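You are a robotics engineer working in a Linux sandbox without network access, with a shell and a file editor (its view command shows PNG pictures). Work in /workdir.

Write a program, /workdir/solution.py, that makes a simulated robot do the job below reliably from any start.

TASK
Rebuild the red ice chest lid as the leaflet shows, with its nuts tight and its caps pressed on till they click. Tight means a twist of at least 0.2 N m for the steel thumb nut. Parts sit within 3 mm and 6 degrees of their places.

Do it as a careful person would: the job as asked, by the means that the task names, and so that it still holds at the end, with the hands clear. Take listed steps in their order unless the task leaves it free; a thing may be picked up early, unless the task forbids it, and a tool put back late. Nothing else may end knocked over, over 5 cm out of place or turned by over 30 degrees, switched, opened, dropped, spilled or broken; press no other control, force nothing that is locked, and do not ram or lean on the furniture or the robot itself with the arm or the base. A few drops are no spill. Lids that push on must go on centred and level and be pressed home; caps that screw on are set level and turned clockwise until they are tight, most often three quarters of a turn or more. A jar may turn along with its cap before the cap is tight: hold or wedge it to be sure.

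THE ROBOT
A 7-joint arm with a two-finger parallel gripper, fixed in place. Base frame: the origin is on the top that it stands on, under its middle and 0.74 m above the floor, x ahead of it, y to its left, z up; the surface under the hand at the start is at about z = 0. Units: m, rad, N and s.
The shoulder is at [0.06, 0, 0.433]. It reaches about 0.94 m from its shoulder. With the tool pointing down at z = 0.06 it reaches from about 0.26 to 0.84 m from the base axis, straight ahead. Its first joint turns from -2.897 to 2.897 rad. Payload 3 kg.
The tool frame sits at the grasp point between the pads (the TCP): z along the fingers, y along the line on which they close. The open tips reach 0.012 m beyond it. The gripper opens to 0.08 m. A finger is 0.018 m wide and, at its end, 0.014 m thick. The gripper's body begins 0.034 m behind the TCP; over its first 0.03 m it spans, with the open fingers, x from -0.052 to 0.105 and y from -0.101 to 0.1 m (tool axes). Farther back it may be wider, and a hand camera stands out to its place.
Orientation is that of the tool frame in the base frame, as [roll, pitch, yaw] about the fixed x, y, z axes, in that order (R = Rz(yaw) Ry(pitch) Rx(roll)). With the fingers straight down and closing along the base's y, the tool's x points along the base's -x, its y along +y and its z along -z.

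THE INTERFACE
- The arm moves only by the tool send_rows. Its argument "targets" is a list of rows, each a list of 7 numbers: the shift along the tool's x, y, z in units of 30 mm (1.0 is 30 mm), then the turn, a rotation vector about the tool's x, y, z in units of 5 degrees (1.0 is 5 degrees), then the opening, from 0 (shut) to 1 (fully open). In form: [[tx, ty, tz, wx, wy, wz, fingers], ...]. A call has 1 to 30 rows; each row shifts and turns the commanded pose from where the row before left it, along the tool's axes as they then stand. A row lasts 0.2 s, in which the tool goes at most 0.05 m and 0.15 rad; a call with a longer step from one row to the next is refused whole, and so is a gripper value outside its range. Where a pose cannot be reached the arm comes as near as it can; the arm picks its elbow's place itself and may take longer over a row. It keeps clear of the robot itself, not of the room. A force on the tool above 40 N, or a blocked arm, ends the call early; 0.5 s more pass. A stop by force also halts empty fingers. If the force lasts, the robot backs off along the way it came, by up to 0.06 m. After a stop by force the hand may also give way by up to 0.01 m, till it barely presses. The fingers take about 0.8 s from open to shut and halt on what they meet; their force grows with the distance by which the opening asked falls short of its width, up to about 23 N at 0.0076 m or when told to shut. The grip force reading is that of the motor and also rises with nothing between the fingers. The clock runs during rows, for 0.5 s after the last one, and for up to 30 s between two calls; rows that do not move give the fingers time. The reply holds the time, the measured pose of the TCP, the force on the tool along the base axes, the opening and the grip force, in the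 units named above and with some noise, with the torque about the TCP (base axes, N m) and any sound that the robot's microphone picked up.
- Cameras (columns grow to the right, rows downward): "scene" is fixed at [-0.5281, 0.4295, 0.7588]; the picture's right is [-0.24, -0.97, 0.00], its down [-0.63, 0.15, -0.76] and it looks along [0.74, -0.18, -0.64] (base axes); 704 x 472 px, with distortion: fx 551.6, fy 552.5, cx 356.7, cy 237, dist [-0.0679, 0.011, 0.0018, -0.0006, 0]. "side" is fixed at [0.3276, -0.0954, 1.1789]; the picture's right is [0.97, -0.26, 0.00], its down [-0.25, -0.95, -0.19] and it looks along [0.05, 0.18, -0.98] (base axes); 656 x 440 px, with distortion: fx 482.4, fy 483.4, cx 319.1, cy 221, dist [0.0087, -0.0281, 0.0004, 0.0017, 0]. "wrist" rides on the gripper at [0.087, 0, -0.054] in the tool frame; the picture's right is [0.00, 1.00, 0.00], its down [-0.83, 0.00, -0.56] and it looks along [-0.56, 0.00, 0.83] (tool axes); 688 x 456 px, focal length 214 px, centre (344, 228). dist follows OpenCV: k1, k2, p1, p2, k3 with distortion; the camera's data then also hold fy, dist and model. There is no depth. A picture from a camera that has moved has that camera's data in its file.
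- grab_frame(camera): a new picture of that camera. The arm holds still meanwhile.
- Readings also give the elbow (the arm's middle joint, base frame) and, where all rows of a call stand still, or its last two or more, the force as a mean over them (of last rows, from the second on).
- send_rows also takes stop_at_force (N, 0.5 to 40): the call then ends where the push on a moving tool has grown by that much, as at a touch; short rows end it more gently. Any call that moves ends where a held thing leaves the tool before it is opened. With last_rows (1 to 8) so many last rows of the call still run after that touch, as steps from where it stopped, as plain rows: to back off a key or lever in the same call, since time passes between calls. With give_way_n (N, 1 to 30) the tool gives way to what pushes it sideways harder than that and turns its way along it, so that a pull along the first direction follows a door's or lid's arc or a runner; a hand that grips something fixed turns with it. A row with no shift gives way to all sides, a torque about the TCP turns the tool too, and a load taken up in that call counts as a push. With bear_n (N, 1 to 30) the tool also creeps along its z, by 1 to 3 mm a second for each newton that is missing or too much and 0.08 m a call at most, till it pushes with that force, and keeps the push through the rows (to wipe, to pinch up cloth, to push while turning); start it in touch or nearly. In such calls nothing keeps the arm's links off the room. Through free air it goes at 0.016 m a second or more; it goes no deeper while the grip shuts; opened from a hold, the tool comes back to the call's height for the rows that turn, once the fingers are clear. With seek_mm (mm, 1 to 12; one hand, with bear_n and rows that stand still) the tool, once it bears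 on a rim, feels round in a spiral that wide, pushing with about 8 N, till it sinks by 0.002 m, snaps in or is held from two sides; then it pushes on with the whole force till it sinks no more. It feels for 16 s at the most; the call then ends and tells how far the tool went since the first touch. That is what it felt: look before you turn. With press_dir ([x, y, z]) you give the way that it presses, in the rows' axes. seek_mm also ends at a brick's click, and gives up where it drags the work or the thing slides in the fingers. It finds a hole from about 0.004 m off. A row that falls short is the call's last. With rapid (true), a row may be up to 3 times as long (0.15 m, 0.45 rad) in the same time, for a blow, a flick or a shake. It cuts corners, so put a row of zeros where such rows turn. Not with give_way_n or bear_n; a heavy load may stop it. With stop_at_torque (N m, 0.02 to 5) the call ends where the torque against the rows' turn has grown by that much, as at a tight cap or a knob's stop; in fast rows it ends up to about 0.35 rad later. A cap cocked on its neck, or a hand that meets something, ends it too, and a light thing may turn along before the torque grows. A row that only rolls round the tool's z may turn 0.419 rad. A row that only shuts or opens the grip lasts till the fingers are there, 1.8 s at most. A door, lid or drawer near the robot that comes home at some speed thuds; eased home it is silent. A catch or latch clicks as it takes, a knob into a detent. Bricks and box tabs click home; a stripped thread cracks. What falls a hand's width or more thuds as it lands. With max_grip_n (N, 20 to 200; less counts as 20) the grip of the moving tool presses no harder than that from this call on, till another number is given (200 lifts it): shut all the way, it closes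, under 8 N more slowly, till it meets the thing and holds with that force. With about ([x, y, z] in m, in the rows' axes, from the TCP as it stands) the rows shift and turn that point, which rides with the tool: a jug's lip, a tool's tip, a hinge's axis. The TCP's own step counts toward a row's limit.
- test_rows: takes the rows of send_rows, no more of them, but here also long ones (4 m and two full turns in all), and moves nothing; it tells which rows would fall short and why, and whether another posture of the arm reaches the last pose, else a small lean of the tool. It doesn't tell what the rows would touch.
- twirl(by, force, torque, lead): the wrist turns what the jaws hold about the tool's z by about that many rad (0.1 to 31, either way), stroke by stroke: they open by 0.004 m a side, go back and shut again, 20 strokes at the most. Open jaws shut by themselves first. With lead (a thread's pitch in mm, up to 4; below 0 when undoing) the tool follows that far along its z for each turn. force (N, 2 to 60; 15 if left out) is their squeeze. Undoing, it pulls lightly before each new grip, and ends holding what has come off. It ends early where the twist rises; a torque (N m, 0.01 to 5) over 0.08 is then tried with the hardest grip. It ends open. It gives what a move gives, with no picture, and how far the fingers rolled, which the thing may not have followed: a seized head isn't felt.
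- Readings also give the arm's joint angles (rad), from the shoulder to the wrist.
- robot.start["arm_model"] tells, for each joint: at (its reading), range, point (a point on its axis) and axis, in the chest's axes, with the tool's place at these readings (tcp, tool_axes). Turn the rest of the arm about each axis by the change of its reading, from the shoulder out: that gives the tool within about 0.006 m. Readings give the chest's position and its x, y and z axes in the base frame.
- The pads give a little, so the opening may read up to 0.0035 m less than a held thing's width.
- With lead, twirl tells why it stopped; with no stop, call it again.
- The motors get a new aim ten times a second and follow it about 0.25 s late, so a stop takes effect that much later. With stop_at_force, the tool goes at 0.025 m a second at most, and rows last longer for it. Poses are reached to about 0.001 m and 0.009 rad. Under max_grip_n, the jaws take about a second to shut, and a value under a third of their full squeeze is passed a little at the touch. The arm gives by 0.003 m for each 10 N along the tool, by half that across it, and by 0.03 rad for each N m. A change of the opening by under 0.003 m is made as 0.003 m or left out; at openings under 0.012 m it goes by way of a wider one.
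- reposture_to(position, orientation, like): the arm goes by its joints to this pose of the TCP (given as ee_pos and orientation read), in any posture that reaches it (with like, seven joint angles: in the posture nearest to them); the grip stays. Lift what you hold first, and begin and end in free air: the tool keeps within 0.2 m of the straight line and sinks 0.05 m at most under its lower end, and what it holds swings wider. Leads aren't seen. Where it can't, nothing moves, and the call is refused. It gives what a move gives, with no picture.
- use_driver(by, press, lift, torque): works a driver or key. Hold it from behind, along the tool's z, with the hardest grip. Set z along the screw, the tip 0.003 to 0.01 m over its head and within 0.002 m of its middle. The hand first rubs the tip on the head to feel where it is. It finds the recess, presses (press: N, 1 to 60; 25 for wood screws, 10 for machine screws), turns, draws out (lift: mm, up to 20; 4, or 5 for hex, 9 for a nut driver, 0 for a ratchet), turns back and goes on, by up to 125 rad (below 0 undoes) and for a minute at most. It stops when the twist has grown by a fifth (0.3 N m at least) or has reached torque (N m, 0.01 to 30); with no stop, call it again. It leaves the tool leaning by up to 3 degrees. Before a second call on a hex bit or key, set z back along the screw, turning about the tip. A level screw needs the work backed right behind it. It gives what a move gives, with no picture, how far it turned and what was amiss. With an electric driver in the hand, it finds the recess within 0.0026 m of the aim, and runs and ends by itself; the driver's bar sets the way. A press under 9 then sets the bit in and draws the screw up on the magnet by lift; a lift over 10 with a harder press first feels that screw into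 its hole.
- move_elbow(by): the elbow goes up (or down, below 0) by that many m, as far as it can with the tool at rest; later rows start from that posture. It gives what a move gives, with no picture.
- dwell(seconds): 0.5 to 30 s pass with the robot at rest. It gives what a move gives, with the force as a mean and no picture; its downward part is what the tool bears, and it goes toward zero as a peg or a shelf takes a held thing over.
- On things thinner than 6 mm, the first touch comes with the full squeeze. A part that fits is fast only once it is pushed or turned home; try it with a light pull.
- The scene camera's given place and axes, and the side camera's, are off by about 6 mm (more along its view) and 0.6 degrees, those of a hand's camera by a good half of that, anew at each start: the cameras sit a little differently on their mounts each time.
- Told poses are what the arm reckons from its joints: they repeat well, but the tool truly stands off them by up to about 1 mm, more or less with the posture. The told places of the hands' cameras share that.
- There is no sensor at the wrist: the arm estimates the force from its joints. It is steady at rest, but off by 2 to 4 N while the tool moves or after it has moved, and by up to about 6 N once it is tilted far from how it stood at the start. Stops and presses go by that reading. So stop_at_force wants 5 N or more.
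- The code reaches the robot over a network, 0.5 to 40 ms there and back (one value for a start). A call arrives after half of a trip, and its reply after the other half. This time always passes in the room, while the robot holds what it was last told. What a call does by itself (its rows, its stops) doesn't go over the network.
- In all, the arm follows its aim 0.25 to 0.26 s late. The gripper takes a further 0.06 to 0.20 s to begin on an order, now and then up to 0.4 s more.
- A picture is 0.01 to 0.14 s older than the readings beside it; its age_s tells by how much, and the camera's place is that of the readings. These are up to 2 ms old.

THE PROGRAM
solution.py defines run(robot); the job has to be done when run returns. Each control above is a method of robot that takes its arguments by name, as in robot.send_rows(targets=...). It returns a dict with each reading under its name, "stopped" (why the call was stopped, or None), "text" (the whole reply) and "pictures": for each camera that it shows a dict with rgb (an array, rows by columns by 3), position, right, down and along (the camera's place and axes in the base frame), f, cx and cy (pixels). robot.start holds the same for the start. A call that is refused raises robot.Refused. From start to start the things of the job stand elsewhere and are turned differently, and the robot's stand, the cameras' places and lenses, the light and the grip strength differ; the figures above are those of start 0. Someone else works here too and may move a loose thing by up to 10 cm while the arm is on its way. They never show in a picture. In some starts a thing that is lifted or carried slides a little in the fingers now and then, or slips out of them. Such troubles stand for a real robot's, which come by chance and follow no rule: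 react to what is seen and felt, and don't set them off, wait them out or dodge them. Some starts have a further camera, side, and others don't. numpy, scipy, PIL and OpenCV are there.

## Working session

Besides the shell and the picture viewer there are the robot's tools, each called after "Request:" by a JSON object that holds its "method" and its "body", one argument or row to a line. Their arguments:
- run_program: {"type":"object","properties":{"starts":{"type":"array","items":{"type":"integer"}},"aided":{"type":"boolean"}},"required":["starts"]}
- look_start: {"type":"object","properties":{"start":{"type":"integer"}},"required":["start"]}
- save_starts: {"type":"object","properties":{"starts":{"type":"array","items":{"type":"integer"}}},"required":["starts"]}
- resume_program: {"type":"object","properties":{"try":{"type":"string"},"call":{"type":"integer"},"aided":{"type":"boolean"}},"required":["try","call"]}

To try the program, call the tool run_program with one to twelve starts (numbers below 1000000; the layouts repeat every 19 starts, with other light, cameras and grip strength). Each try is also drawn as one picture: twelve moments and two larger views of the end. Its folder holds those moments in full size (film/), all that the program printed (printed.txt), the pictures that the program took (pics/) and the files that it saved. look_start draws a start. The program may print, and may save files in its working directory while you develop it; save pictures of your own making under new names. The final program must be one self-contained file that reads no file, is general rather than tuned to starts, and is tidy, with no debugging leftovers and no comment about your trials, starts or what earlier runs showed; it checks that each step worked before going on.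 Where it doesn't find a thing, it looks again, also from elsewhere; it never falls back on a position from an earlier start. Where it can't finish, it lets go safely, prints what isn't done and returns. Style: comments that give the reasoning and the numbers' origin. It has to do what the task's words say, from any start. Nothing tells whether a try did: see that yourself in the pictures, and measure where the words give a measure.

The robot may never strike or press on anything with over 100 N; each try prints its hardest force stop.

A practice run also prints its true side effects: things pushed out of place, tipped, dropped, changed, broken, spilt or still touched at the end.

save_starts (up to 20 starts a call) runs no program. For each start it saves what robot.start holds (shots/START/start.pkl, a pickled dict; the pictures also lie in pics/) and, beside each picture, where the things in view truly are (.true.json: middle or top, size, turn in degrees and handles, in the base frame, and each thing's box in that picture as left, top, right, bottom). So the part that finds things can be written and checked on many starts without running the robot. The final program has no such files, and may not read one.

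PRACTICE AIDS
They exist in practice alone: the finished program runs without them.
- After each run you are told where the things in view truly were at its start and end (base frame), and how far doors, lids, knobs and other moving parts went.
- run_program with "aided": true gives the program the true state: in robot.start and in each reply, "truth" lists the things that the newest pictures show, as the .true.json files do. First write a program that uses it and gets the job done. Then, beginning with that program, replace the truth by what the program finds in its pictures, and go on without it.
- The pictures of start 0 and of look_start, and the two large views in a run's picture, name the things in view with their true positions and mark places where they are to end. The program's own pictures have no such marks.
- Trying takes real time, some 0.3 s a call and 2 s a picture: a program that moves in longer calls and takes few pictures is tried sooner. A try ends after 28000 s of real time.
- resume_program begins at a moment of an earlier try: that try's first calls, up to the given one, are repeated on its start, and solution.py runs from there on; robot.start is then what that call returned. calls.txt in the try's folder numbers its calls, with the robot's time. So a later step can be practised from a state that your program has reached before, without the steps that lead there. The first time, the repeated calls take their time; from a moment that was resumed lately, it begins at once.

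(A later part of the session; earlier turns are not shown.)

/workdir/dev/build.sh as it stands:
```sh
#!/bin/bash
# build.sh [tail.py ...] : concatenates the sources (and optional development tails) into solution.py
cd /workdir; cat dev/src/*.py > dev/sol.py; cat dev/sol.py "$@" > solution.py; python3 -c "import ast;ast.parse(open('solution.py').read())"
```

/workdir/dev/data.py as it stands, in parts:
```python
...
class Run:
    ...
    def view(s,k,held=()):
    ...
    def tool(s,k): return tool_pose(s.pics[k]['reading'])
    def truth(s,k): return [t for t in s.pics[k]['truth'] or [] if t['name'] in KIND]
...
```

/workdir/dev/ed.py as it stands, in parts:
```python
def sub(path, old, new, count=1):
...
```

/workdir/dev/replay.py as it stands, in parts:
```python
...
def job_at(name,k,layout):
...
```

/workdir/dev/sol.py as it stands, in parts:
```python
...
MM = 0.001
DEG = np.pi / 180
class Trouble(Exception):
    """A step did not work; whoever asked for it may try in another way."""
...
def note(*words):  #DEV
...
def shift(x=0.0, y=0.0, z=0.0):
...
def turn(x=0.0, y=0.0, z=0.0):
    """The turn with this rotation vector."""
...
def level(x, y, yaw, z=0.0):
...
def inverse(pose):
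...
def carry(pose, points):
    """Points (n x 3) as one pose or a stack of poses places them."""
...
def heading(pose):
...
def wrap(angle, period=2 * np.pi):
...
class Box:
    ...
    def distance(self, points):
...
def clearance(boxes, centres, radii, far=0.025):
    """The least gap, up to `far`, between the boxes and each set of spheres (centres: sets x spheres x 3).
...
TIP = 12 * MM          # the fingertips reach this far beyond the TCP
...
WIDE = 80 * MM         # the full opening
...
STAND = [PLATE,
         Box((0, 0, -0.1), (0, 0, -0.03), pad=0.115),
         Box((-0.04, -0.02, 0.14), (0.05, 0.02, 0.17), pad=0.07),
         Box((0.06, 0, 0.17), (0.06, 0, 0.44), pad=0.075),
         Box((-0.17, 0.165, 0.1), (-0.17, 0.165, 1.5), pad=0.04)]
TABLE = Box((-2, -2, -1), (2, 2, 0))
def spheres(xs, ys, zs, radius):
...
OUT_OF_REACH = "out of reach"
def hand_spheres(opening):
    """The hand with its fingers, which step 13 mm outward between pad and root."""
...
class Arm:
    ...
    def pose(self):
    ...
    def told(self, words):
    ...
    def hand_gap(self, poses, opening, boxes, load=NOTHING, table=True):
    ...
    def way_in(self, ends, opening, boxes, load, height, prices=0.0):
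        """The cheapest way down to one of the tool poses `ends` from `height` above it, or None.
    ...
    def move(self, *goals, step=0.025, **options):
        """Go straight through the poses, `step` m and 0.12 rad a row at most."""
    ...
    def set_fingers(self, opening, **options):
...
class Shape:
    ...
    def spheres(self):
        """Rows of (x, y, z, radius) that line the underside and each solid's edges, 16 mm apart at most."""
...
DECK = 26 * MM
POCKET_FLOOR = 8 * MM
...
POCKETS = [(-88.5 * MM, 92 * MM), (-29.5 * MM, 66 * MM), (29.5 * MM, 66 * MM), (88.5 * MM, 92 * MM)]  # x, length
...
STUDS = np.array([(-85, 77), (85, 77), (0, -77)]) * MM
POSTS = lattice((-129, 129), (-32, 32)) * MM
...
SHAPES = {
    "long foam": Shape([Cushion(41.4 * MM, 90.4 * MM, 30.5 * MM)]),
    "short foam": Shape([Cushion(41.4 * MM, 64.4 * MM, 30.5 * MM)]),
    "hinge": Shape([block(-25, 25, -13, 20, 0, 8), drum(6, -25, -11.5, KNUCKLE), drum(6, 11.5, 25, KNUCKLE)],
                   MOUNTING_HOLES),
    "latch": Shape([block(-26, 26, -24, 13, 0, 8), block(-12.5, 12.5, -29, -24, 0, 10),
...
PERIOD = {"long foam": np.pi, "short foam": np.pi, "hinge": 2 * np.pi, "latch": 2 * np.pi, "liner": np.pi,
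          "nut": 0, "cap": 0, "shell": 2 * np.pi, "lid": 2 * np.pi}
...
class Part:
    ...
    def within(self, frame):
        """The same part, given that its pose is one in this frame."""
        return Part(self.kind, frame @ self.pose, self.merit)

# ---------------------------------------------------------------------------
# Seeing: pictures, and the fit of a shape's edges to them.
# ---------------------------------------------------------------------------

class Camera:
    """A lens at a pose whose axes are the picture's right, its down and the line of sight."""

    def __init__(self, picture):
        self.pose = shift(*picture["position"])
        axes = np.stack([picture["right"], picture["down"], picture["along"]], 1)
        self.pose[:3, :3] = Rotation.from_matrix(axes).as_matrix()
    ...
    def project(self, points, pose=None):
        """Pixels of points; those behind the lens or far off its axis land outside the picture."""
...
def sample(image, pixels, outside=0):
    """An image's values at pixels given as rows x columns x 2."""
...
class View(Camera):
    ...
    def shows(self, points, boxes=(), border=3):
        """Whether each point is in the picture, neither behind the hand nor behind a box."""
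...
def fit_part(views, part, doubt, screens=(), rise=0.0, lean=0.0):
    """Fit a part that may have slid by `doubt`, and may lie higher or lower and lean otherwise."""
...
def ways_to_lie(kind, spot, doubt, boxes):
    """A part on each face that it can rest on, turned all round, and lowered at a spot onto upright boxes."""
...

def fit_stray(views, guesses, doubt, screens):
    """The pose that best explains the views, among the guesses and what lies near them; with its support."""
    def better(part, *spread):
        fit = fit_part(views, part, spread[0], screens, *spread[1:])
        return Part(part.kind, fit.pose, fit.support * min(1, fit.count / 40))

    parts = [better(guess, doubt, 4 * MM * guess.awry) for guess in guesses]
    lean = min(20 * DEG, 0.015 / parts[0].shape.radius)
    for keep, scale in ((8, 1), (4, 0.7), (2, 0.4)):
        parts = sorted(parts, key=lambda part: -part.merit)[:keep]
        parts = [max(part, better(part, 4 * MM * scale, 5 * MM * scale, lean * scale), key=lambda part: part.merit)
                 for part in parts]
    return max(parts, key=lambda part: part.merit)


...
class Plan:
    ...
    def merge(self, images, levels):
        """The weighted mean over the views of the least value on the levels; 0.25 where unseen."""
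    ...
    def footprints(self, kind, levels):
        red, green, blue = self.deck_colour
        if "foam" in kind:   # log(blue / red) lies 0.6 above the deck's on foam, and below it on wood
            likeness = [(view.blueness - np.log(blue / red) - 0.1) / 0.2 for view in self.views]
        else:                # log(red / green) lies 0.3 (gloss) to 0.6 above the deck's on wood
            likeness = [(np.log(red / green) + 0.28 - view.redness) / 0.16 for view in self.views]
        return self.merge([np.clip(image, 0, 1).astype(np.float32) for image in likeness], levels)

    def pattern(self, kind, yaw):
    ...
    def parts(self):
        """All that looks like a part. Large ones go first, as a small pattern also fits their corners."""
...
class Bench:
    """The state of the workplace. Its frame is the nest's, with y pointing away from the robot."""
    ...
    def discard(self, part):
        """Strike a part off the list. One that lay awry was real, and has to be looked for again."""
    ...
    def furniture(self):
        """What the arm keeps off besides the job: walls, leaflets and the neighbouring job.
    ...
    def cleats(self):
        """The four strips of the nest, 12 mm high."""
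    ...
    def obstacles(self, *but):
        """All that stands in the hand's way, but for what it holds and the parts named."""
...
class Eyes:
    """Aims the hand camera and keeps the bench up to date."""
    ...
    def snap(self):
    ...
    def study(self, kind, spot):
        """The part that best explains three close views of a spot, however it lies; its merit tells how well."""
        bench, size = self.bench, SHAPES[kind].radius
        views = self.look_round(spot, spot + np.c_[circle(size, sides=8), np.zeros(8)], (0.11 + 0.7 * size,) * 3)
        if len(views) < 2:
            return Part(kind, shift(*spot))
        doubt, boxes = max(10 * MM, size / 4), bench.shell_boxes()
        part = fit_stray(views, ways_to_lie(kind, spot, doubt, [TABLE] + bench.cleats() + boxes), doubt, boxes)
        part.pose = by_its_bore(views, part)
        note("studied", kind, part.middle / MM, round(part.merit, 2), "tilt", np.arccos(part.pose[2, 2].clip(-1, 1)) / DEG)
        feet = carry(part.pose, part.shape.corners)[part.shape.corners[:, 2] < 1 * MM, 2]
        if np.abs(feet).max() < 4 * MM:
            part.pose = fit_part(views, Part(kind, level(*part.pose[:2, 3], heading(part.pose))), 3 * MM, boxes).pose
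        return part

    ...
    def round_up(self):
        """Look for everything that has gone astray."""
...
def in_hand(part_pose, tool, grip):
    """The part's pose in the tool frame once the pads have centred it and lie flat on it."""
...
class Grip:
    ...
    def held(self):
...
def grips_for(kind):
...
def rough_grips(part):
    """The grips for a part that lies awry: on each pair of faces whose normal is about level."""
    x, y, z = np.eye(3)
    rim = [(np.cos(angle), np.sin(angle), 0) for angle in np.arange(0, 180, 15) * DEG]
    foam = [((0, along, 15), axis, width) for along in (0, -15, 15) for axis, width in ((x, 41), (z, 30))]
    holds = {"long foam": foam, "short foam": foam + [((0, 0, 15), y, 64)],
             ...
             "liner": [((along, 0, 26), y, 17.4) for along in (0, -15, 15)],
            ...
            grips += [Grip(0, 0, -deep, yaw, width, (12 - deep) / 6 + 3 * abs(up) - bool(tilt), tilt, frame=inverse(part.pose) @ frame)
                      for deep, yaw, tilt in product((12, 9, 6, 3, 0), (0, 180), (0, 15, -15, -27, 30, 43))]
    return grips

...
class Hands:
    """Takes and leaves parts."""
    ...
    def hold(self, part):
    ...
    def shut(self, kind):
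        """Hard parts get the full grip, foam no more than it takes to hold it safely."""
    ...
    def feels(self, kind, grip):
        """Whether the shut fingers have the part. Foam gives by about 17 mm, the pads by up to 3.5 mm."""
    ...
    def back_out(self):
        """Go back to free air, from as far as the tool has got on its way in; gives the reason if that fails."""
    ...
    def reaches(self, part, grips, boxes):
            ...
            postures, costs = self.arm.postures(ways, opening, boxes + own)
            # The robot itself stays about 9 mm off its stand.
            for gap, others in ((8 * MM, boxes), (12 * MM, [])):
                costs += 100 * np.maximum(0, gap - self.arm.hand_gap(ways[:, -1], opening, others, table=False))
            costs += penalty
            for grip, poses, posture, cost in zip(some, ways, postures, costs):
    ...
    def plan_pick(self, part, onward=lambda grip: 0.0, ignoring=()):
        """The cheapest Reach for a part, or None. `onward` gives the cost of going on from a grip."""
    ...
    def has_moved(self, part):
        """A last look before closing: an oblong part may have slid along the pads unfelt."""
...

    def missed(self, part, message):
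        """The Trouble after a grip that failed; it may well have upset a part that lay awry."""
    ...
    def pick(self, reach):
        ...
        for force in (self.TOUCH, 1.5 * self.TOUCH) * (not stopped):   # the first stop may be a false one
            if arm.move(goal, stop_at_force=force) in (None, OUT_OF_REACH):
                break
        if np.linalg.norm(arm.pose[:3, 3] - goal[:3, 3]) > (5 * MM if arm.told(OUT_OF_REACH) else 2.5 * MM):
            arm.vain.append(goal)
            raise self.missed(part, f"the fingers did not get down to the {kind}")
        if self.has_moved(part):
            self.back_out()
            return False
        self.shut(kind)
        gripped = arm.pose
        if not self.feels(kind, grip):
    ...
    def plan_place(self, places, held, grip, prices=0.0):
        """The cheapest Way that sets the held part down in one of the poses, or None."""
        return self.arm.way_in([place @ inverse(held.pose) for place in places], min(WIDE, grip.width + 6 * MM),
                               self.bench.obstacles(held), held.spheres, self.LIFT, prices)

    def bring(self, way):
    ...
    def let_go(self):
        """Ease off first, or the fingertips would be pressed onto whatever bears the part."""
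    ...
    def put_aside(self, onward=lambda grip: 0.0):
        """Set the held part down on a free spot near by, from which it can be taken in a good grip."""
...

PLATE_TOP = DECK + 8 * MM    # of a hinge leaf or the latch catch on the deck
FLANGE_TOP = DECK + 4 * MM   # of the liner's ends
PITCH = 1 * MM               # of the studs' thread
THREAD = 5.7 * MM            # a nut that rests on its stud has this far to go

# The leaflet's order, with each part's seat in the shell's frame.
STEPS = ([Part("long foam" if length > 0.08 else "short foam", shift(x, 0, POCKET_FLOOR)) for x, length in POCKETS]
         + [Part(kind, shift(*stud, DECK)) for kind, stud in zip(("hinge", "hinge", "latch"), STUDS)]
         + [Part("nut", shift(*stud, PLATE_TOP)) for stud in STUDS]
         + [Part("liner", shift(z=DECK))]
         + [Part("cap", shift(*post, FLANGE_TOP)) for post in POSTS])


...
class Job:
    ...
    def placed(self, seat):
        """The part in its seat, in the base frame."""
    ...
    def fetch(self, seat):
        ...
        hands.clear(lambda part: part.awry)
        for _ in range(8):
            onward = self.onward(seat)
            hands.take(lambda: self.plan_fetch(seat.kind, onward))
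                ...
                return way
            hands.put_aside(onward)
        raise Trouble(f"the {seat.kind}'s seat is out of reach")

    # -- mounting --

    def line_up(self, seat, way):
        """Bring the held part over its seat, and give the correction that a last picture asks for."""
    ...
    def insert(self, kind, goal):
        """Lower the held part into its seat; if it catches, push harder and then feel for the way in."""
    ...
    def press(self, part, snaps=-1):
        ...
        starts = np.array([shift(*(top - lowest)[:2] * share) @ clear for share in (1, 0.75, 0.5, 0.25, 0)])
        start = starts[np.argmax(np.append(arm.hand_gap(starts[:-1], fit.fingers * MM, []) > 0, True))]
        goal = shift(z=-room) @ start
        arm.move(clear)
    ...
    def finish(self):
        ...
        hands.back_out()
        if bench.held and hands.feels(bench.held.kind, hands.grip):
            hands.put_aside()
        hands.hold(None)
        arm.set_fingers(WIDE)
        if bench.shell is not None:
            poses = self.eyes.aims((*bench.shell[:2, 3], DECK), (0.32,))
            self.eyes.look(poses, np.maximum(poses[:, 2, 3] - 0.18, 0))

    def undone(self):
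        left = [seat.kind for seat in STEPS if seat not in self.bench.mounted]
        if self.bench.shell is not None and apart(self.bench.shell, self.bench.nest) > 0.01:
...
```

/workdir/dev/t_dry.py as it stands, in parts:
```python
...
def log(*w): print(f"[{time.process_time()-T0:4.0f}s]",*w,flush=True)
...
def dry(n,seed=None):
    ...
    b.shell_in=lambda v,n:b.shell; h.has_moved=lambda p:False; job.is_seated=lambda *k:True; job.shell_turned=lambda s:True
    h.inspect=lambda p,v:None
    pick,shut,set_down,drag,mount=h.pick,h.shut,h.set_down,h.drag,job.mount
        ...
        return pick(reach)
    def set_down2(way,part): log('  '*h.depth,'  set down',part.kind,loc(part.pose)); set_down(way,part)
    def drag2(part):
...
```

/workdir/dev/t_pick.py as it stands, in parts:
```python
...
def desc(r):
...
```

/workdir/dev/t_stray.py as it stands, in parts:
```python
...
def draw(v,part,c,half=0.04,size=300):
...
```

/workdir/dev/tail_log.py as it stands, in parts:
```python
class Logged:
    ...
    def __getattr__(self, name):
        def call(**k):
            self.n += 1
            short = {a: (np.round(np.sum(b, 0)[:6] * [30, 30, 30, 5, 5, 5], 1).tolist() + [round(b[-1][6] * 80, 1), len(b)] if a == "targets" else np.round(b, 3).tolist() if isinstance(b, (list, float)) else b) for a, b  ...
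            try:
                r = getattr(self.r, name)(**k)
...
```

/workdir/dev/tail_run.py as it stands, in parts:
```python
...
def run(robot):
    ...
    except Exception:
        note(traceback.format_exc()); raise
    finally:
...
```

```bash
cd /workdir; bash dev/build.sh dev/tail_log.py dev/tail_run.py; ls runs | tail -50 | tr '\n' ' '; cat > /tmp/lf.py <<'EOF'
import sys; sys.path.insert(0,'/workdir/dev')
from data import *
for name in sorted(glob.glob('/workdir/runs/02[1-4]_start*')):
    try: R=Run(name.split('/')[-1]); e=R.d['end']
    except Exception as x: continue
    if e['leaflet'] is None: continue
    b=Bench(); b.frame,b.leaflet,b.bounds=e['frame'],e['leaflet'],e['bounds']
    box=b.furniture()[0]
    tl=[t for p in R.pics for t in (p['truth'] or []) if 'leaflet' in t['name']]
    est=(inverse(b.frame)@b.leaflet)
    tr=carry(inverse(b.frame),[tl[0]['centre']])[0] if tl else None
    out=[]
    for k,p in enumerate(R.pics):
        T=R.tool(k); s=hand_spheres(p['reading']['opening']); d=box.distance(carry(T,s[:,:3]))-s[:,3]
        if d.min()<0.012: out.append((k,round(d.min()/MM,1),(s[d.argmin(),:3]/MM).round().tolist()))
    print(name[-12:],'est',(est[:2,3]/MM).round(),round(heading(est)/DEG),'true',tr is not None and (tr/MM).round(), tl and (round(wrap(tl[0]['yaw']*DEG-heading(b.frame),np.pi)/DEG), tl[0].get('size')),out[:6])
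EOF
python3 /tmp/lf.py
```

```text
013_start17 014_start17 015_start17 016_start29 017_start29 017_start38 017_start39 017_start40 017_start42 017_start46 017_start49 017_start56 018_start46 019_start46 020_start58 020_start64 021_start1 021_start12 021_start13 021_start2 021_start4 021_start7 021_start9 022_start1 022_start10 022_start11 022_start12 022_start13 022_start15 022_start2 022_start3 022_start5 022_start6 022_start7 022_start9 023_start2 023_start3 023_start9 024_start76 024_start77 024_start80 024_start81 024_start82 024_start83 024_start84 024_start86 024_start88 024_start89 024_start91 024_start92 s/023_start2 est [ -6. 239.] 0 true [ -3. 332. 133.] (0, [0.42, 0.193, 0.265]) [(17, np.float64(5.6), [-13.0, 94.0, -42.0]), (22, np.float64(10.6), [-13.0, 94.0, -42.0]), (32, np.float64(3.3), [-13.0, 94.0, -42.0]), (76, np.float64(3.6), [13.0, -94.0, -42.0])]
s/023_start3 est [ -6. 242.] 0 true [ -4. 335. 133.] (0, [0.42, 0.193, 0.265]) [(27, np.float64(9.7), [-13.0, 94.0, -42.0]), (39, np.float64(7.5), [13.0, -94.0, -42.0])]
s/023_start9 est [-46. 224.] 0 true [-43. 317. 133.] (0, [0.42, 0.193, 0.265]) [(19, np.float64(8.8), [13.0, 94.0, -42.0]), (42, np.float64(-1.2), [-13.0, 94.0, -42.0])]
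/024_start76 est [-18. 236.] 0 true [-18. 328. 133.] (0, [0.42, 0.193, 0.265]) [(17, np.float64(6.8), [-13.0, -94.0, -42.0]), (31, np.float64(6.2), [-13.0, -94.0, -42.0])]
/024_start77 est [  2. 245.] 0 true [  9. 338. 133.] (0, [0.42, 0.193, 0.265]) [(15, np.float64(1.6), [13.0, -94.0, -42.0]), (30, np.float64(1.3), [-13.0, -94.0, -42.0])]
/024_start80 est [ 10. 239.] 0 true [ 17. 337. 133.] (-1, [0.42, 0.193, 0.265]) [(15, np.float64(7.4), [-13.0, -94.0, -42.0]), (30, np.float64(2.2), [13.0, -94.0, -42.0])]
/024_start81 est [ -2. 239.] 0 true [  0. 332. 133.] (0, [0.42, 0.193, 0.265]) [(22, np.float64(2.6), [13.0, 94.0, -42.0])]
/024_start82 est [-62. 221.] 3 true [-67. 318. 133.] (3, [0.42, 0.193, 0.265]) [(21, np.float64(5.2), [-13.0, -94.0, -42.0]), (38, np.float64(6.5), [-13.0, -94.0, -42.0]), (94, np.float64(3.9), [0.0, 82.0, -60.0])]
/024_start83 est [ -2. 239.] 0 true [ -1. 333. 133.] (0, [0.42, 0.193, 0.265]) [(27, np.float64(11.8), [-13.0, -94.0, -42.0]), (58, np.float64(3.1), [-44.0, 9.0, -48.0])]
/024_start84 est [ -2. 236.] 0 true [  1. 332. 133.] (0, [0.42, 0.193, 0.265]) [(17, np.float64(9.0), [13.0, -94.0, -42.0]), (32, np.float64(1.2), [13.0, 94.0, -42.0])]
/024_start86 est [  6. 239.] -1 true [  9. 333. 133.] (-1, [0.42, 0.193, 0.265]) [(20, np.float64(4.2), [13.0, 94.0, -42.0]), (34, np.float64(11.1), [0.0, 82.0, -60.0]), (39, np.float64(-0.4), [13.0, -94.0, -42.0])]
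/024_start88 est [ -2. 239.] 0 true [  0. 331. 133.] (0, [0.42, 0.193, 0.265]) []
/024_start89 est [ -6. 239.] 0 true [ -3. 331. 133.] (1, [0.42, 0.193, 0.265]) [(18, np.float64(2.3), [13.0, 94.0, -42.0]), (23, np.float64(7.8), [-13.0, 94.0, -42.0]), (28, np.float64(4.0), [13.0, 94.0, -42.0]), (33, np.float64(2.6), [13.0, 94.0, -42.0]), (42, np.float64(9.2), [-44.0, 9.0, -48.0]), (46, np.float64(11.2), [-15.0, -68.0, -127.0])]
/024_start91 est [ 18. 221.] 0 true [ 23. 315. 133.] (0, [0.42, 0.193, 0.265]) [(16, np.float64(11.8), [13.0, 94.0, -42.0]), (50, np.float64(11.1), [-13.0, 94.0, -42.0]), (63, np.float64(6.8), [-13.0, 94.0, -42.0])]
/024_start92 est [ -2. 239.] 0 true [ -1. 332. 133.] (0, [0.42, 0.193, 0.265]) [(35, np.float64(11.8), [13.0, 94.0, -42.0])]
```

```bash
cd /workdir; cat > /tmp/p.py <<'EOF'
import sys; sys.path.insert(0,'/workdir/dev')
from data import *
R=Run('024_start86')
for k in (14,15,16,17,19):
    print(k,[(t['name'],np.round(t['centre'],3).tolist(),t['yaw']) for t in R.truth(k) if 'long' in t['name']])
cv2.imwrite('/tmp/a.png',np.hstack([R.view(k).rgb for k in (15,19)])[...,::-1])
EOF
python3 /tmp/p.py; grep -n "^42 \|^43 " runs/024_start86/log.txt
```

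```text
14 [('long foam block', [0.552, -0.597, 0.015], 84.0), ('long foam block', [0.428, -0.315, 0.015], -13.0)]
15 [('long foam block', [0.552, -0.597, 0.015], 84.0), ('long foam block', [0.428, -0.315, 0.015], -13.0)]
16 [('long foam block', [0.552, -0.597, 0.015], 84.0), ('long foam block', [0.437, -0.37, 0.015], -12.0)]
17 [('long foam block', [0.552, -0.597, 0.015], 84.0), ('long foam block', [0.437, -0.37, 0.015], -12.0)]
19 [('long foam block', [0.552, -0.597, 0.015], 84.0), ('long foam block', [0.437, -0.37, 0.015], -12.0)]
68:42 t81 send_rows [0.0, 0.0, 35.0, 0.0, -0.0, 0.0, 55.0, 2] 6 -> [0.4245, -0.3364, 0.0385] F [-1.3, -1.4, 1.3] T [-0.03, -0.12, 0.24] op 0.055 0.0 <<stops so far: 1, the hardest at 40 N | stopped in row 2: the force on the tool passed its limit at 40 N (the readings are from after the stop); the commanded pose is now the measured one>>
69:43 t82 send_rows [0.9, -1.5, 9.5, 0.5, -0.1, -0.0, 55.0, 1] 9.0 -> [0.4254, -0.336, 0.0356] F [-1.2, 0.0, 5.2] T [-0.16, -0.03, 0.29] op 0.0549 0.0 <<stops so far: 2, the hardest at 40 N | stopped in row 1: the force on the tool passed its limit at 40 N (the readings are from after the stop); the commanded pose is now the measured one>>[ WARN:0@0.489] global loadsave.cpp:1063 imwrite_ Unsupported depth image for selected encoder is fallbacked to CV_8U.
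```

View /tmp/a.png

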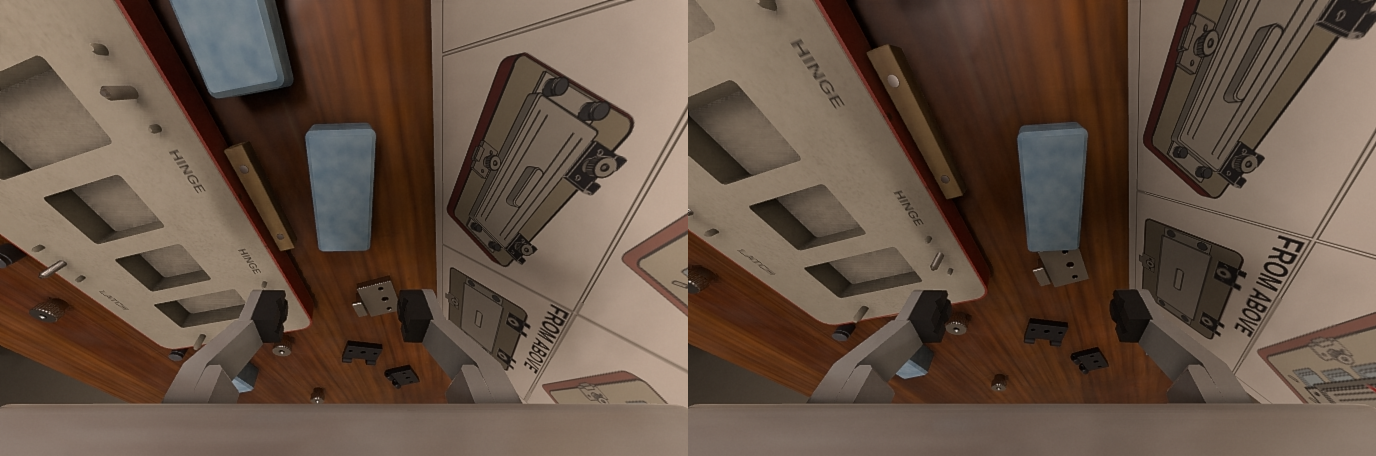

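```bash
cd /workdir/dev; cp -r src src_v4; python3 - <<'EOF'
from ed import *
# STEPS move next to the shapes
sub('70_job.py','''PLATE_TOP = DECK + 8 * MM    # of a hinge leaf or the latch catch on the deck
FLANGE_TOP = DECK + 4 * MM   # of the liner's ends
PITCH = 1 * MM               # of the studs' thread
THREAD = 5.7 * MM            # a nut that rests on its stud has this far to go

# The leaflet's order, with each part's seat in the shell's frame.
STEPS = ([Part("long foam" if length > 0.08 else "short foam", shift(x, 0, POCKET_FLOOR)) for x, length in POCKETS]
         + [Part(kind, shift(*stud, DECK)) for kind, stud in zip(("hinge", "hinge", "latch"), STUDS)]
         + [Part("nut", shift(*stud, PLATE_TOP)) for stud in STUDS]
         + [Part("liner", shift(z=DECK))]
         + [Part("cap", shift(*post, FLANGE_TOP)) for post in POSTS])
''','''PITCH = 1 * MM      # of the studs' thread
THREAD = 5.7 * MM   # a nut that rests on its stud has this far to go
''')
sub('30_shapes.py','''        return Part(self.kind, frame @ self.pose, self.merit)
''','''        return Part(self.kind, frame @ self.pose, self.merit)


# The leaflet's order, with each part's seat in the shell's frame. The nuts sit on the 8 mm plates
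# of hinges and latch, the caps on the liner's 4 mm flanges.
STEPS = ([Part("long foam" if length > 0.08 else "short foam", shift(x, 0, POCKET_FLOOR)) for x, length in POCKETS]
         + [Part(kind, shift(*stud, DECK)) for kind, stud in zip(("hinge", "hinge", "latch"), STUDS)]
         + [Part("nut", shift(*stud, DECK + 8 * MM)) for stud in STUDS]
         + [Part("liner", shift(z=DECK))]
         + [Part("cap", shift(*post, DECK + 4 * MM)) for post in POSTS])

''')
# 1 press
sub('70_job.py','''        start = starts[np.argmax(np.append(arm.hand_gap(starts[:-1], fit.fingers * MM, []) > 0, True))]
''','''        gaps = arm.hand_gap(shift(z=-room - 2 * MM) @ starts[:-1], fit.fingers * MM, [], table=False)
        start = starts[np.argmax(np.append(gaps > 3 * MM, True))]
''')
# 2 guesses in seats, colour
sub('45_finding.py','''def fit_stray(views, guesses, doubt, screens):
    """The pose that best explains the views, among the guesses and what lies near them; with its support."""
    def better(part, *spread):
        fit = fit_part(views, part, spread[0], screens, *spread[1:])
        return Part(part.kind, fit.pose, fit.support * min(1, fit.count / 40))
''','''def ways_to_sit(seat):
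    """An oblong part in its seat, and with each of its sides caught on a rim or stud, 17 mm higher."""
    width, length, _ = np.arctan(17 * MM / np.ptp(seat.shape.corners, axis=0))
    for lean in (turn(), turn(x=length), turn(x=-length), turn(y=width), turn(y=-width)):
        yield Part(seat.kind, seat.pose @ shift(z=-carry(lean, seat.shape.corners)[:, 2].min()) @ lean, 1.0)


def likeness(view, kind, deck_colour):
    """How far (0 to 1) each pixel has the colour of a kind of part, rather than that of the table."""
    red, green, blue = deck_colour
    if "foam" in kind:   # log(blue / red) lies 0.6 above the deck's on foam, and below it on wood
        image = (view.blueness - np.log(blue / red) - 0.1) / 0.2
    else:                # log(red / green) lies 0.3 (gloss) to 0.6 above the deck's on wood
        image = (np.log(red / green) + 0.28 - view.redness) / 0.16
    return np.clip(image, 0, 1).astype(np.float32)


def fit_stray(views, kind, guesses, doubt, screens, deck_colour):
    """The part that best explains the views, among the guesses and what lies near them.

    Its merit is the share of its edges that are found, less where few show or the colour is wrong.
    """
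    images = [likeness(view, kind, deck_colour) for view in views]
    shape = SHAPES[kind]
    inner = shape.middle + 0.6 * (shape.spheres[:, :3] - shape.middle)

    def better(part, *spread):
        fit = fit_part(views, part, spread[0], screens, *spread[1:])
        points = carry(fit.pose, inner)
        colour = np.concatenate([sample(image, view.project(points)[None])[0][view.shows(points, [*STAND, *screens])]
                                 for view, image in zip(views, images)] + [[0]]).mean() if "foam" in kind else 1
        return Part(kind, fit.pose, fit.support * min(1, fit.count / 40) * min(1, colour / 0.9))
''')
sub('45_finding.py','''    lean = min(20 * DEG, 0.015 / parts[0].shape.radius)''','''    lean = min(20 * DEG, 0.015 / shape.radius)''')
sub('45_finding.py','''        red, green, blue = self.deck_colour
        if "foam" in kind:   # log(blue / red) lies 0.6 above the deck's on foam, and below it on wood
            likeness = [(view.blueness - np.log(blue / red) - 0.1) / 0.2 for view in self.views]
        else:                # log(red / green) lies 0.3 (gloss) to 0.6 above the deck's on wood
            likeness = [(np.log(red / green) + 0.28 - view.redness) / 0.16 for view in self.views]
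        return self.merge([np.clip(image, 0, 1).astype(np.float32) for image in likeness], levels)
''','''        return self.merge([likeness(view, kind, self.deck_colour) for view in self.views], levels)
''')
sub('50_bench.py','''        part = fit_stray(views, ways_to_lie(kind, spot, doubt, [TABLE] + bench.cleats() + boxes), doubt, boxes)
''','''        guesses = list(ways_to_lie(kind, spot, doubt, [TABLE] + bench.cleats() + boxes))
        for seat in STEPS if PERIOD[kind] else ():
            if seat.kind == kind and seat not in bench.mounted and seat.within(bench.shell).box().distance(spot) < 0.02:
                guesses += ways_to_sit(seat.within(bench.shell))
        part = fit_stray(views, kind, guesses, doubt, boxes, self.deck_colour)
''')
# rough grips that reach a foam which is sunk in its pocket
sub('60_hands.py','''for along in (0, -15, 15) for axis, width in ((x, 41), (z, 30))]''','''for along in (0, -15, 15, -25, 25) for axis, width in ((x, 41), (z, 30))]''')
sub('60_hands.py','''in product((12, 9, 6, 3, 0), (0, 180), (0, 15, -15, -27, 30, 43))]''','''in product((12, 9, 6, 3, 0, -5)[:5 + ("foam" in part.kind)], (0, 180),
                                                     (0, 15, -15, -27, 30, 43))]''')
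# 3
sub('70_job.py','''        for _ in range(8):
            onward = self.onward(seat)''','''        for _ in range(4):
            onward = self.onward(seat)''')
sub('70_job.py','''            hands.put_aside(onward)
        raise Trouble(f"the {seat.kind}'s seat is out of reach")
''','''            hands.put_aside(onward)
            for part in [part for part in self.bench.loose if part.awry and self.placed(seat).box(0.1).distance(part.middle) < 0]:
                self.bench.discard(part)   # it may bar the seat only because it was seen amiss
            self.eyes.round_up()
        raise Trouble(f"the {seat.kind}'s seat is out of reach")
''')
# 4
sub('60_hands.py','''        return self.arm.way_in([place @ inverse(held.pose) for place in places], min(WIDE, grip.width + 6 * MM),
                               self.bench.obstacles(held), held.spheres, self.LIFT, prices)
''','''        opening = min(WIDE, grip.width + 6 * MM)
        ends, hand = np.array(places) @ inverse(held.pose), hand_spheres(opening)
        # A hand that leans far back has little room above the table, and may have gripped a little low.
        ends[:, 2, 3] += np.maximum(0, 1 * MM - clearance([TABLE], carry(ends, hand[:, :3]), hand[:, 3]))
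        return self.arm.way_in(ends, opening, self.bench.obstacles(held), held.spheres, self.LIFT, prices)
''')
sub('70_job.py','''        if bench.held and hands.feels(bench.held.kind, hands.grip):
            hands.put_aside()
        hands.hold(None)
''','''        if bench.held and hands.feels(bench.held.kind, hands.grip):
            with suppress(Trouble):
                hands.put_aside()
        if bench.held and hands.feels(bench.held.kind, hands.grip):   # with no free spot, onto whatever is below
            above = arm.aim
            arm.move(shift(z=-above[2, 3] + TIP) @ above, step=0.005, stop_at_force=Hands.TOUCH)
            hands.let_go()
            arm.move(above)
        hands.hold(None)
''')
# 5
sub('60_hands.py','''            # The robot itself stays about 9 mm off its stand.
            for gap, others in ((8 * MM, boxes), (12 * MM, [])):
                costs += 100 * np.maximum(0, gap - self.arm.hand_gap(ways[:, -1], opening, others, table=False))
''','''            # The robot itself stays 9 to 16 mm off its stand, and refuses rows that lead closer.
            for gap, others, rate in ((8 * MM, boxes, 100), (16 * MM, [], 200)):
                costs += rate * np.maximum(0, gap - self.arm.hand_gap(ways[:, -1], opening, others, table=False))
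''')
sub('60_hands.py','''            if arm.move(goal, stop_at_force=force) in (None, OUT_OF_REACH):
                break
        if np.linalg.norm(arm.pose[:3, 3] - goal[:3, 3]) > (5 * MM if arm.told(OUT_OF_REACH) else 2.5 * MM):
            arm.vain.append(goal)
            raise self.missed(part, f"the fingers did not get down to the {kind}")
        if self.has_moved(part):
            self.back_out()
            return False
        self.shut(kind)
''','''            if arm.move(goal, stop_at_force=force) in (None, OUT_OF_REACH) or arm.told("passed its limit"):
                break
        barred = arm.told(OUT_OF_REACH)
        short = np.linalg.norm(arm.pose[:3, 3] - goal[:3, 3]) > (5 * MM if barred else 2.5 * MM)
        arm.vain += [goal] * int(short)
        if short and not barred:
            raise self.missed(part, f"the fingers did not get down to the {kind}")
        if short or self.has_moved(part):
            self.back_out()
            return False
        if grip.span > grip.width and not grip.rough:
            self.draw_in(reach)
        self.shut(kind)
''')
sub('60_hands.py','''    def missed(self, part, message):''','''    def draw_in(self, reach):
        """Draw a part into line with the pads and measure it anew, as that shifts it along them by 2 to 4 mm."""
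        arm, part = self.arm, reach.part
        self.shut(part.kind)
        drawn = arm.pose @ in_hand(part.pose, arm.pose, reach.grip)
        arm.set_fingers(reach.opening)
        fit = fit_part([self.eyes.snap()], Part(part.kind, level(*drawn[:2, 3], heading(drawn))), 5 * MM)
        note("drawn in", round(fit.support, 2), fit.count, (inverse(drawn) @ fit.pose)[:3, 3] / MM)
        if fit.support > 0.5 and fit.count > 15:
            part.pose = fit.pose

    def missed(self, part, message):''')
EOF
python3 - <<'EOF'
import sys; sys.path.insert(0,'/workdir/dev')
from ed import *
sub('/workdir/dev/tail_log.py','''            self.n += 1
''','''            self.n += 1
            if self.last.get("t", 0) > 2500: raise SystemError("development time cap")
''')
sub('/workdir/dev/tail_run.py','''        note(traceback.format_exc()); raise''','''        note(traceback.format_exc()); raise''')
sub('/workdir/dev/t_dry.py','''    h.inspect=lambda p,v:None''','''    h.inspect=lambda p,v:None; h.draw_in=lambda r:None''')
EOF
cd /workdir; bash dev/build.sh dev/tail_log.py dev/tail_run.py
cat > /tmp/r.py <<'EOF'
import sys; sys.path.insert(0,'/workdir/dev')
from replay import *
import sol
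job,R=job_at('024_start81',2,5); h,b,a=job.hands,job.bench,job.arm
h.grip=[g for g in grips_for('nut') if abs(g.price-2.775)<0.01][0]; h.origin=level(0.172,-0.056,0)
h.set_down=lambda way,part: print('set down',part.pose[:3,3],way.poses[-1][:3,3])
h.put_aside(job.onward(STEPS[9]))
job,R=job_at('024_start81',0,5); h,b,a=job.hands,job.bench,job.arm
nut=[p for p in b.loose if p.kind=='nut'][0]
for k in range(3):
    t=time.time(); r=h.plan_pick(nut,job.onward(STEPS[9])); print(desc(r),a.hand_gap(r.way.poses[-1:],r.opening,[],table=False),time.time()-t); a.vain.append(r.way.poses[-1])
EOF
OMP_NUM_THREADS=1 python3 /tmp/r.py
```

```text
there is no free spot for the nut bounds [np.float64(0.6150000000000014), np.float64(-0.37999999999999956), np.float64(0.43000000000000116)]
set down [ 0.32 -0.16  0.  ] [ 0.32 -0.16  0.02]
the fingers did not get down to the nut bounds [np.float64(0.6150000000000014), np.float64(-0.37999999999999956), np.float64(0.43000000000000116)]
nut r=0.12 cost=10.7 price=2.1 lean=43 span=24/24 q3=-0.1 q5=-0.1 q6=0.6 [0.01] 0.5701186656951904
nut r=0.12 cost=10.7 price=2.1 lean=43 span=24/24 q3=-0.1 q5=-0.2 q6=0.6 [0.01] 0.5763156414031982
nut r=0.12 cost=10.8 price=2.8 lean=55 span=24/24 q3=-0.0 q5=-0.0 q6=0.9 [0.01] 0.5930373668670654Traceback (most recent call last):
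  File "<stdin>", line 115, in <module>
  File "/workdir/dev/ed.py", line 4, in sub
    assert s.count(old)>=1, (path, old)
           ^^^^^^^^^^^^^^^
AssertionError: ('/workdir/dev/src/70_job.py', '        if bench.held and hands.feels(bench.held.kind, hands.grip):\n            hands.put_aside()\n        hands.hold(None)\n')
```

```bash
cd /workdir/dev; python3 - <<'EOF'
from ed import *
sub('80_run.py','''        if bench.held and hands.feels(bench.held.kind, hands.grip):
            hands.put_aside()
        hands.hold(None)
''','''        if bench.held and hands.feels(bench.held.kind, hands.grip):
            with suppress(Trouble):
                hands.put_aside()
        if bench.held and hands.feels(bench.held.kind, hands.grip):   # with no free spot, onto whatever is below
            above = arm.aim
            arm.move(shift(z=-above[2, 3] + TIP) @ above, step=0.005, stop_at_force=Hands.TOUCH)
            hands.let_go()
            arm.move(above)
        hands.hold(None)
''')
# 5
sub('60_hands.py','''            # The robot itself stays about 9 mm off its stand.
            for gap, others in ((8 * MM, boxes), (12 * MM, [])):
                costs += 100 * np.maximum(0, gap - self.arm.hand_gap(ways[:, -1], opening, others, table=False))
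''','''            # The robot itself stays 9 to 16 mm off its stand, and refuses rows that lead closer.
            for gap, others, rate in ((8 * MM, boxes, 100), (16 * MM, [], 200)):
                costs += rate * np.maximum(0, gap - self.arm.hand_gap(ways[:, -1], opening, others, table=False))
''')
sub('60_hands.py','''            if arm.move(goal, stop_at_force=force) in (None, OUT_OF_REACH):
                break
        if np.linalg.norm(arm.pose[:3, 3] - goal[:3, 3]) > (5 * MM if arm.told(OUT_OF_REACH) else 2.5 * MM):
            arm.vain.append(goal)
            raise self.missed(part, f"the fingers did not get down to the {kind}")
        if self.has_moved(part):
            self.back_out()
            return False
        self.shut(kind)
''','''            if arm.move(goal, stop_at_force=force) in (None, OUT_OF_REACH) or arm.told("passed its limit"):
                break
        barred = arm.told(OUT_OF_REACH)
        short = np.linalg.norm(arm.pose[:3, 3] - goal[:3, 3]) > (5 * MM if barred else 2.5 * MM)
        if short:
            arm.vain.append(goal)
        if short and not barred:
            raise self.missed(part, f"the fingers did not get down to the {kind}")
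        if short or self.has_moved(part):
            self.back_out()
            return False
        if grip.span > grip.width and not grip.rough:
            self.draw_in(reach)
        self.shut(kind)
''')
sub('60_hands.py','''    def missed(self, part, message):''','''    def draw_in(self, reach):
        """Draw a part into line with the pads and measure it anew, as that shifts it along them by 2 to 4 mm."""
        arm, part = self.arm, reach.part
        self.shut(part.kind)
        drawn = arm.pose @ in_hand(part.pose, arm.pose, reach.grip)
        arm.set_fingers(reach.opening)
        fit = fit_part([self.eyes.snap()], Part(part.kind, level(*drawn[:2, 3], heading(drawn))), 5 * MM)
        note("drawn in", round(fit.support, 2), fit.count, (inverse(drawn) @ fit.pose)[:3, 3] / MM)
        if fit.support > 0.5 and fit.count > 15:
            part.pose = fit.pose

    def missed(self, part, message):''')
EOF
cd /workdir; bash dev/build.sh dev/tail_log.py dev/tail_run.py; OMP_NUM_THREADS=1 python3 /tmp/r.py
cat > /tmp/s.py <<'EOF'
import sys; sys.path.insert(0,'/workdir/dev')
from t_stray import *
rows=[]
for run,kss in (('024_start76',((21,22,23),(24,25,26),(27,28,29))),('024_start88',((20,21,22),(23,24,25))),('024_start92',((19,20,21),(22,23,24)))):
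  R=Run(run); L=[l for l in open(R.dir+'/log.txt') if 'change [' in l][:3]
  for ks,l in zip(kss,L):
    spot=np.array(l.split('[')[1].split(']')[0].split(),float)
    views=[R.view(k) for k in ks]; b=Bench(); b.frame=b.nest=b.shell=R.pics[ks[0]]['shell']
    e=Eyes.__new__(Eyes); e.bench=b; e.deck_colour=R.deck; e.look_round=lambda *a:views
    t0=time.time(); p=e.study('long foam',spot)
    tr=[(t['centre'],t['tilt']) for t in R.truth(ks[0]) if 'long' in t['name'] and t['centre'][2]>0.02]
    print(run,spot,round(p.merit,2),p.middle/MM,np.degrees(np.arccos(p.pose[2,2])).round(),tr,round(time.time()-t0,1))
    rows.append(np.hstack([draw(v,p,spot,0.07,200) for v in views]))
rows+=[0*rows[0]]*(len(rows)%2)
cv2.imwrite('/tmp/a.png',np.hstack([np.vstack(rows[:len(rows)//2]),np.vstack(rows[len(rows)//2:])])[...,::-1])
EOF
grep -n "grab_frame\|change\|studied" runs/024_start88/log.txt | sed -n 17,34p;  grep -n "grab_frame\|change \|studied" runs/024_start92/log.txt | sed -n 16,32p; OMP_NUM_THREADS=1 python3 /tmp/s.py
```

```text
there is no free spot for the nut bounds [np.float64(0.6150000000000014), np.float64(-0.37999999999999956), np.float64(0.43000000000000116)]
set down [ 0.32 -0.16  0.  ] [ 0.32 -0.16  0.02]
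the fingers did not get down to the nut bounds [np.float64(0.6150000000000014), np.float64(-0.37999999999999956), np.float64(0.43000000000000116)]
nut r=0.12 cost=11.1 price=3.1 lean=55 span=24/24 q3=-0.0 q5=-0.0 q6=0.9 [0.02] 1.1905546188354492
nut r=0.12 cost=11.2 price=3.1 lean=55 span=24/24 q3=-0.1 q5=-0.1 q6=0.9 [0.02] 1.227116346359253
nut r=0.12 cost=11.2 price=3.1 lean=55 span=24/24 q3=-0.1 q5=-0.2 q6=0.9 [0.02] 1.2605011463165283
74:47 grab_frame pic 16
91:56 grab_frame pic 17
119:72 grab_frame pic 18
121:74 grab_frame pic 19
122:# change [0.11 0.26 0.03] 0.37
124:76 grab_frame pic 20
126:78 grab_frame pic 21
129:81 grab_frame pic 22
130:# studied long foam [122.91 262.38  45.56] 0.49 tilt 82.79038229479748
131:# change [0.16 0.3  0.05] 0.35
133:83 grab_frame pic 23
135:85 grab_frame pic 24
138:88 grab_frame pic 25
139:# studied long foam [163.53 298.99  41.22] 0.46 tilt 1.7472548643779444
140:# change [0.08 0.2  0.03] 0.29
143:91 grab_frame pic 26
145:93 grab_frame pic 27
148:96 grab_frame pic 28
69:43 grab_frame pic 15
86:52 grab_frame pic 16
118:70 grab_frame pic 17
120:72 grab_frame pic 18
121:# change [0.38 0.38 0.05] 0.4
123:74 grab_frame pic 19
125:76 grab_frame pic 20
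127:78 grab_frame pic 21
128:# studied long foam [366.72 373.88  18.86] 0.27 tilt 94.51649242899605
129:# change [0.13 0.28 0.04] 0.35
131:80 grab_frame pic 22
133:82 grab_frame pic 23
136:85 grab_frame pic 24
137:# studied long foam [122.53 270.51  43.31] 0.47 tilt 78.70623933362144
138:# change [0.09 0.23 0.03] 0.31
140:87 grab_frame pic 25
143:90 grab_frame pic 26
024_start76 [0.11 0.24 0.03] 0.78 [122.71 256.71  31.9 ] 13.0 [([0.122, 0.256, 0.032], 12)] 6.9
024_start76 [0.16 0.28 0.05] 0.15 [147.04 277.51  55.16] 26.0 [([0.122, 0.256, 0.032], 12)] 5.2
024_start76 [0.08 0.19 0.03] 0.04 [ 89.99 188.62  40.42] 17.0 [([0.122, 0.256, 0.032], 12)] 3.0
024_start88 [0.11 0.26 0.03] 0.7 [122.17 260.34  21.99] 1.0 [([0.122, 0.259, 0.023], 0)] 6.0
024_start88 [0.16 0.3  0.05] 0.16 [147.27 284.25  40.69] 8.0 [([0.122, 0.259, 0.023], 0)] 5.7
024_start92 [0.38 0.38 0.05] 0.01 [379.89 394.73  23.79] 42.0 [([0.121, 0.262, 0.023], 0)] 5.9
024_start92 [0.13 0.28 0.04] 0.88 [120.86 262.01  22.47] 1.0 [([0.121, 0.262, 0.023], 0)] 6.9
```

```bash
cd /workdir; cat > /tmp/r2.py <<'EOF'
import sys; sys.path.insert(0,'/workdir/dev')
from replay import *
import sol
job,R=job_at('024_start76',0,0); h,b,a=job.hands,job.bench,job.arm
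for i in (0,1,4,6):
  b.mounted=STEPS[:i]
  for p in ways_to_sit(job.placed(STEPS[i])):
    t=time.time(); b.loose.append(p); r=h.plan_pick(p); b.loose.pop(); print(i,p.middle/MM, r and desc(r),round(time.time()-t,1))
EOF
OMP_NUM_THREADS=1 python3 /tmp/r2.py & (OMP_NUM_THREADS=1 python3 dev/t_dry.py 0 5 3 > /tmp/dry_a.txt; cat /tmp/dry_a.txt); wait
```

```text
the long foam stands 9 mm off its seat bounds [np.float64(0.6150000000000014), np.float64(-0.38999999999999957), np.float64(0.4350000000000013)]
0 [121.98 260.88  23.25] long foam r=0.27 cost=4.2 price=3.2 lean=15 span=41/41 q3=-0.1 q5=-0.1 q6=0.3 0.9
0 [121.97 258.06  31.34] long foam r=0.27 cost=2.7 price=1.4 lean=26 span=41/41 q3=-0.1 q5=-0.1 q6=0.3 1.3
0 [121.99 263.7   31.34] long foam r=0.27 cost=3.1 price=1.8 lean=19 span=41/41 q3=-0.1 q5=-0.1 q6=0.6 1.4
0 [127.78 260.86  29.97] None 0.3
0 [116.19 260.91  29.97] None 0.3
1 [180.98 260.66  23.25] short foam r=0.29 cost=4.5 price=2.8 lean=0 span=41/41 q3=-0.0 q5=0.0 q6=-0.1 0.7
1 [180.97 256.77  30.96] short foam r=0.29 cost=2.6 price=0.5 lean=15 span=41/41 q3=-0.0 q5=0.0 q6=-0.1 1.2
1 [181.   264.55  30.96] short foam r=0.29 cost=2.8 price=0.8 lean=15 span=41/41 q3=-0.2 q5=-0.2 q6=0.6 0.9
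1 [186.78 260.64  29.97] short foam r=0.29 cost=3.4 price=1.9 lean=7 span=64/64 q3=-0.1 q5=1.0 q6=0.3 0.8
1 [175.19 260.68  29.97] short foam r=0.29 cost=5.0 price=2.2 lean=52 span=64/64 q3=-0.2 q5=0.9 q6=0.6 1.4
4 [125.81 346.89  32.05] hinge r=0.34 cost=2.4 price=2.0 lean=0 span=50/50 q3=-0.0 q5=0.0 q6=0.0 1.3
4 [125.8  344.13  39.53] hinge r=0.34 cost=2.9 price=2.0 lean=21 span=50/50 q3=-0.0 q5=0.0 q6=0.0 4.8
4 [125.82 348.45  37.77] hinge r=0.34 cost=2.2 price=1.4 lean=6 span=50/50 q3=-0.1 q5=-0.1 q6=0.4 4.4
4 [127.74 346.89  39.78] hinge r=0.34 cost=3.8 price=1.4 lean=4 span=33/33 q3=0.6 q5=0.2 q6=0.2 1.3
4 [123.88 346.9   39.78] hinge r=0.34 cost=3.8 price=1.4 lean=4 span=33/33 q3=-0.7 q5=-0.1 q6=-0.0 1.3
6 [210.15 172.55  33.5 ] latch r=0.24 cost=3.6 price=1.7 lean=27 span=48/48 q3=0.5 q5=0.3 q6=0.4 1.2
6 [210.14 170.67  39.08] latch r=0.24 cost=4.4 price=2.8 lean=30 span=48/48 q3=-0.2 q5=1.1 q6=0.7 1.8
6 [210.16 175.68  41.08] latch r=0.24 cost=4.7 price=3.4 lean=15 span=48/48 q3=-0.0 q5=0.0 q6=0.5 0.5
6 [212.48 172.54  41.21] latch r=0.24 cost=2.5 price=1.7 lean=9 span=48/48 q3=-0.3 q5=0.8 q6=0.6 1.5
6 [207.82 172.55  41.21] latch r=0.24 cost=3.8 price=1.8 lean=48 span=48/48 q3=0.5 q5=0.3 q6=0.5 2.0
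[   0s] layout 0
[   7s]    pick long foam r=0.45 cost=5.0 price=3.5 lean=20 span=73/41 q3=0.5 q5=0.3 q6=0.3 (-0.026, 0.171, 80)
[  12s]    pick long foam r=0.53 cost=5.3 price=3.8 lean=20 span=73/41 q3=0.3 q5=0.2 q6=0.6 (0.147, 0.181, 79)
[  35s] DONE 0 276
[  35s] layout 5
[  37s]    # site [0.42 0.16] 89.99999999999999
[  40s]      pick cap r=0.51 cost=0.1 price=0.0 lean=0 span=18/18 q3=-0.0 q5=-0.0 q6=0.3 (0.337, 0.193, 49)
[  41s]      set down cap (0.270, 0.065, 60)
[  42s]      pick nut r=0.38 cost=0.0 price=0.0 lean=0 span=24/24 q3=-0.0 q5=-0.0 q6=0.0 (0.316, 0.032, -116)
[  42s]      set down nut (0.330, -0.115, -150)
[  48s]      pick long foam r=0.37 cost=0.5 price=0.0 lean=0 span=41/41 q3=-0.0 q5=0.0 q6=0.0 (-0.038, 0.146, 103)
[  48s]      set down long foam (0.360, -0.205, 0)
[  49s]      pick long foam r=0.41 cost=7.3 price=6.4 lean=10 span=57/41 q3=0.1 q5=-0.0 q6=-0.3 (0.080, 0.186, 86)
[  49s]      set down long foam (0.480, -0.175, 0)
[  50s]    pick shell r=0.22 cost=6.2 price=2.2 lean=30 span=16/16 q3=0.1 q5=0.1 q6=0.6 (0.000, 0.000, 0)
[  50s]    set down shell (0.420, 0.155, 90)
[  65s]    pick nut r=0.12 cost=11.2 price=3.1 lean=55 span=24/24 q3=-0.1 q5=-0.1 q6=0.9 (0.151, -0.177, -42)
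[  65s]    set down nut (0.330, -0.145, -60)
[  80s]    set down lid (0.026, 0.026, 0)
[  81s]    push [26. 26.  9.]
[  81s] DONE 5 374
[  81s] layout 3
[  84s]    # site [ 0.42 -0.05] -90.00000000000001
[  90s]      pick cap r=0.34 cost=0.1 price=0.0 lean=0 span=18/18 q3=0.0 q5=0.0 q6=-0.1 (0.345, -0.096, -69)
[  91s]      set down cap (0.360, -0.265, -90)
[  91s]      pick hinge r=0.37 cost=0.1 price=0.0 lean=0 span=50/50 q3=0.0 q5=0.0 q6=-0.0 (0.330, -0.018, 52)
[  92s]      set down hinge (0.420, 0.155, 60)
[  92s]      pick hinge r=0.45 cost=0.1 price=0.0 lean=0 span=50/50 q3=0.0 q5=0.0 q6=0.1 (0.454, -0.060, 23)
[  92s]      set down hinge (0.450, -0.265, 0)
[  92s]      pick cap r=0.25 cost=0.8 price=0.0 lean=0 span=18/18 q3=0.1 q5=-2.0 q6=0.0 (0.294, -0.188, 111)
[  93s]      set down cap (0.360, -0.325, -30)
[  97s]      pick long foam r=0.44 cost=0.2 price=0.0 lean=0 span=41/41 q3=0.0 q5=0.0 q6=0.1 (0.041, 0.176, -43)
[  97s]      set down long foam (0.480, 0.245, -90)
[  98s]      pick short foam r=0.46 cost=0.8 price=0.6 lean=0 span=64/64 q3=0.0 q5=0.0 q6=0.2 (0.148, 0.185, -108)
[  99s]      set down short foam (-0.360, -0.265, -90)
[ 100s]    pick shell r=0.26 cost=3.2 price=1.9 lean=15 span=16/16 q3=0.1 q5=0.0 q6=0.2 (0.000, 0.000, 0)
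[ 101s]    set down shell (0.420, -0.055, -90)
[ 120s]    pick liner r=0.40 cost=7.4 price=2.6 lean=43 span=17/17 q3=0.8 q5=-0.2 q6=0.9 (-0.294, -0.060, 84)
[ 128s]    set down lid (0.008, 0.008, 0)
[ 129s]    push [8. 8. 9.]
[ 129s] DONE 3 388
```

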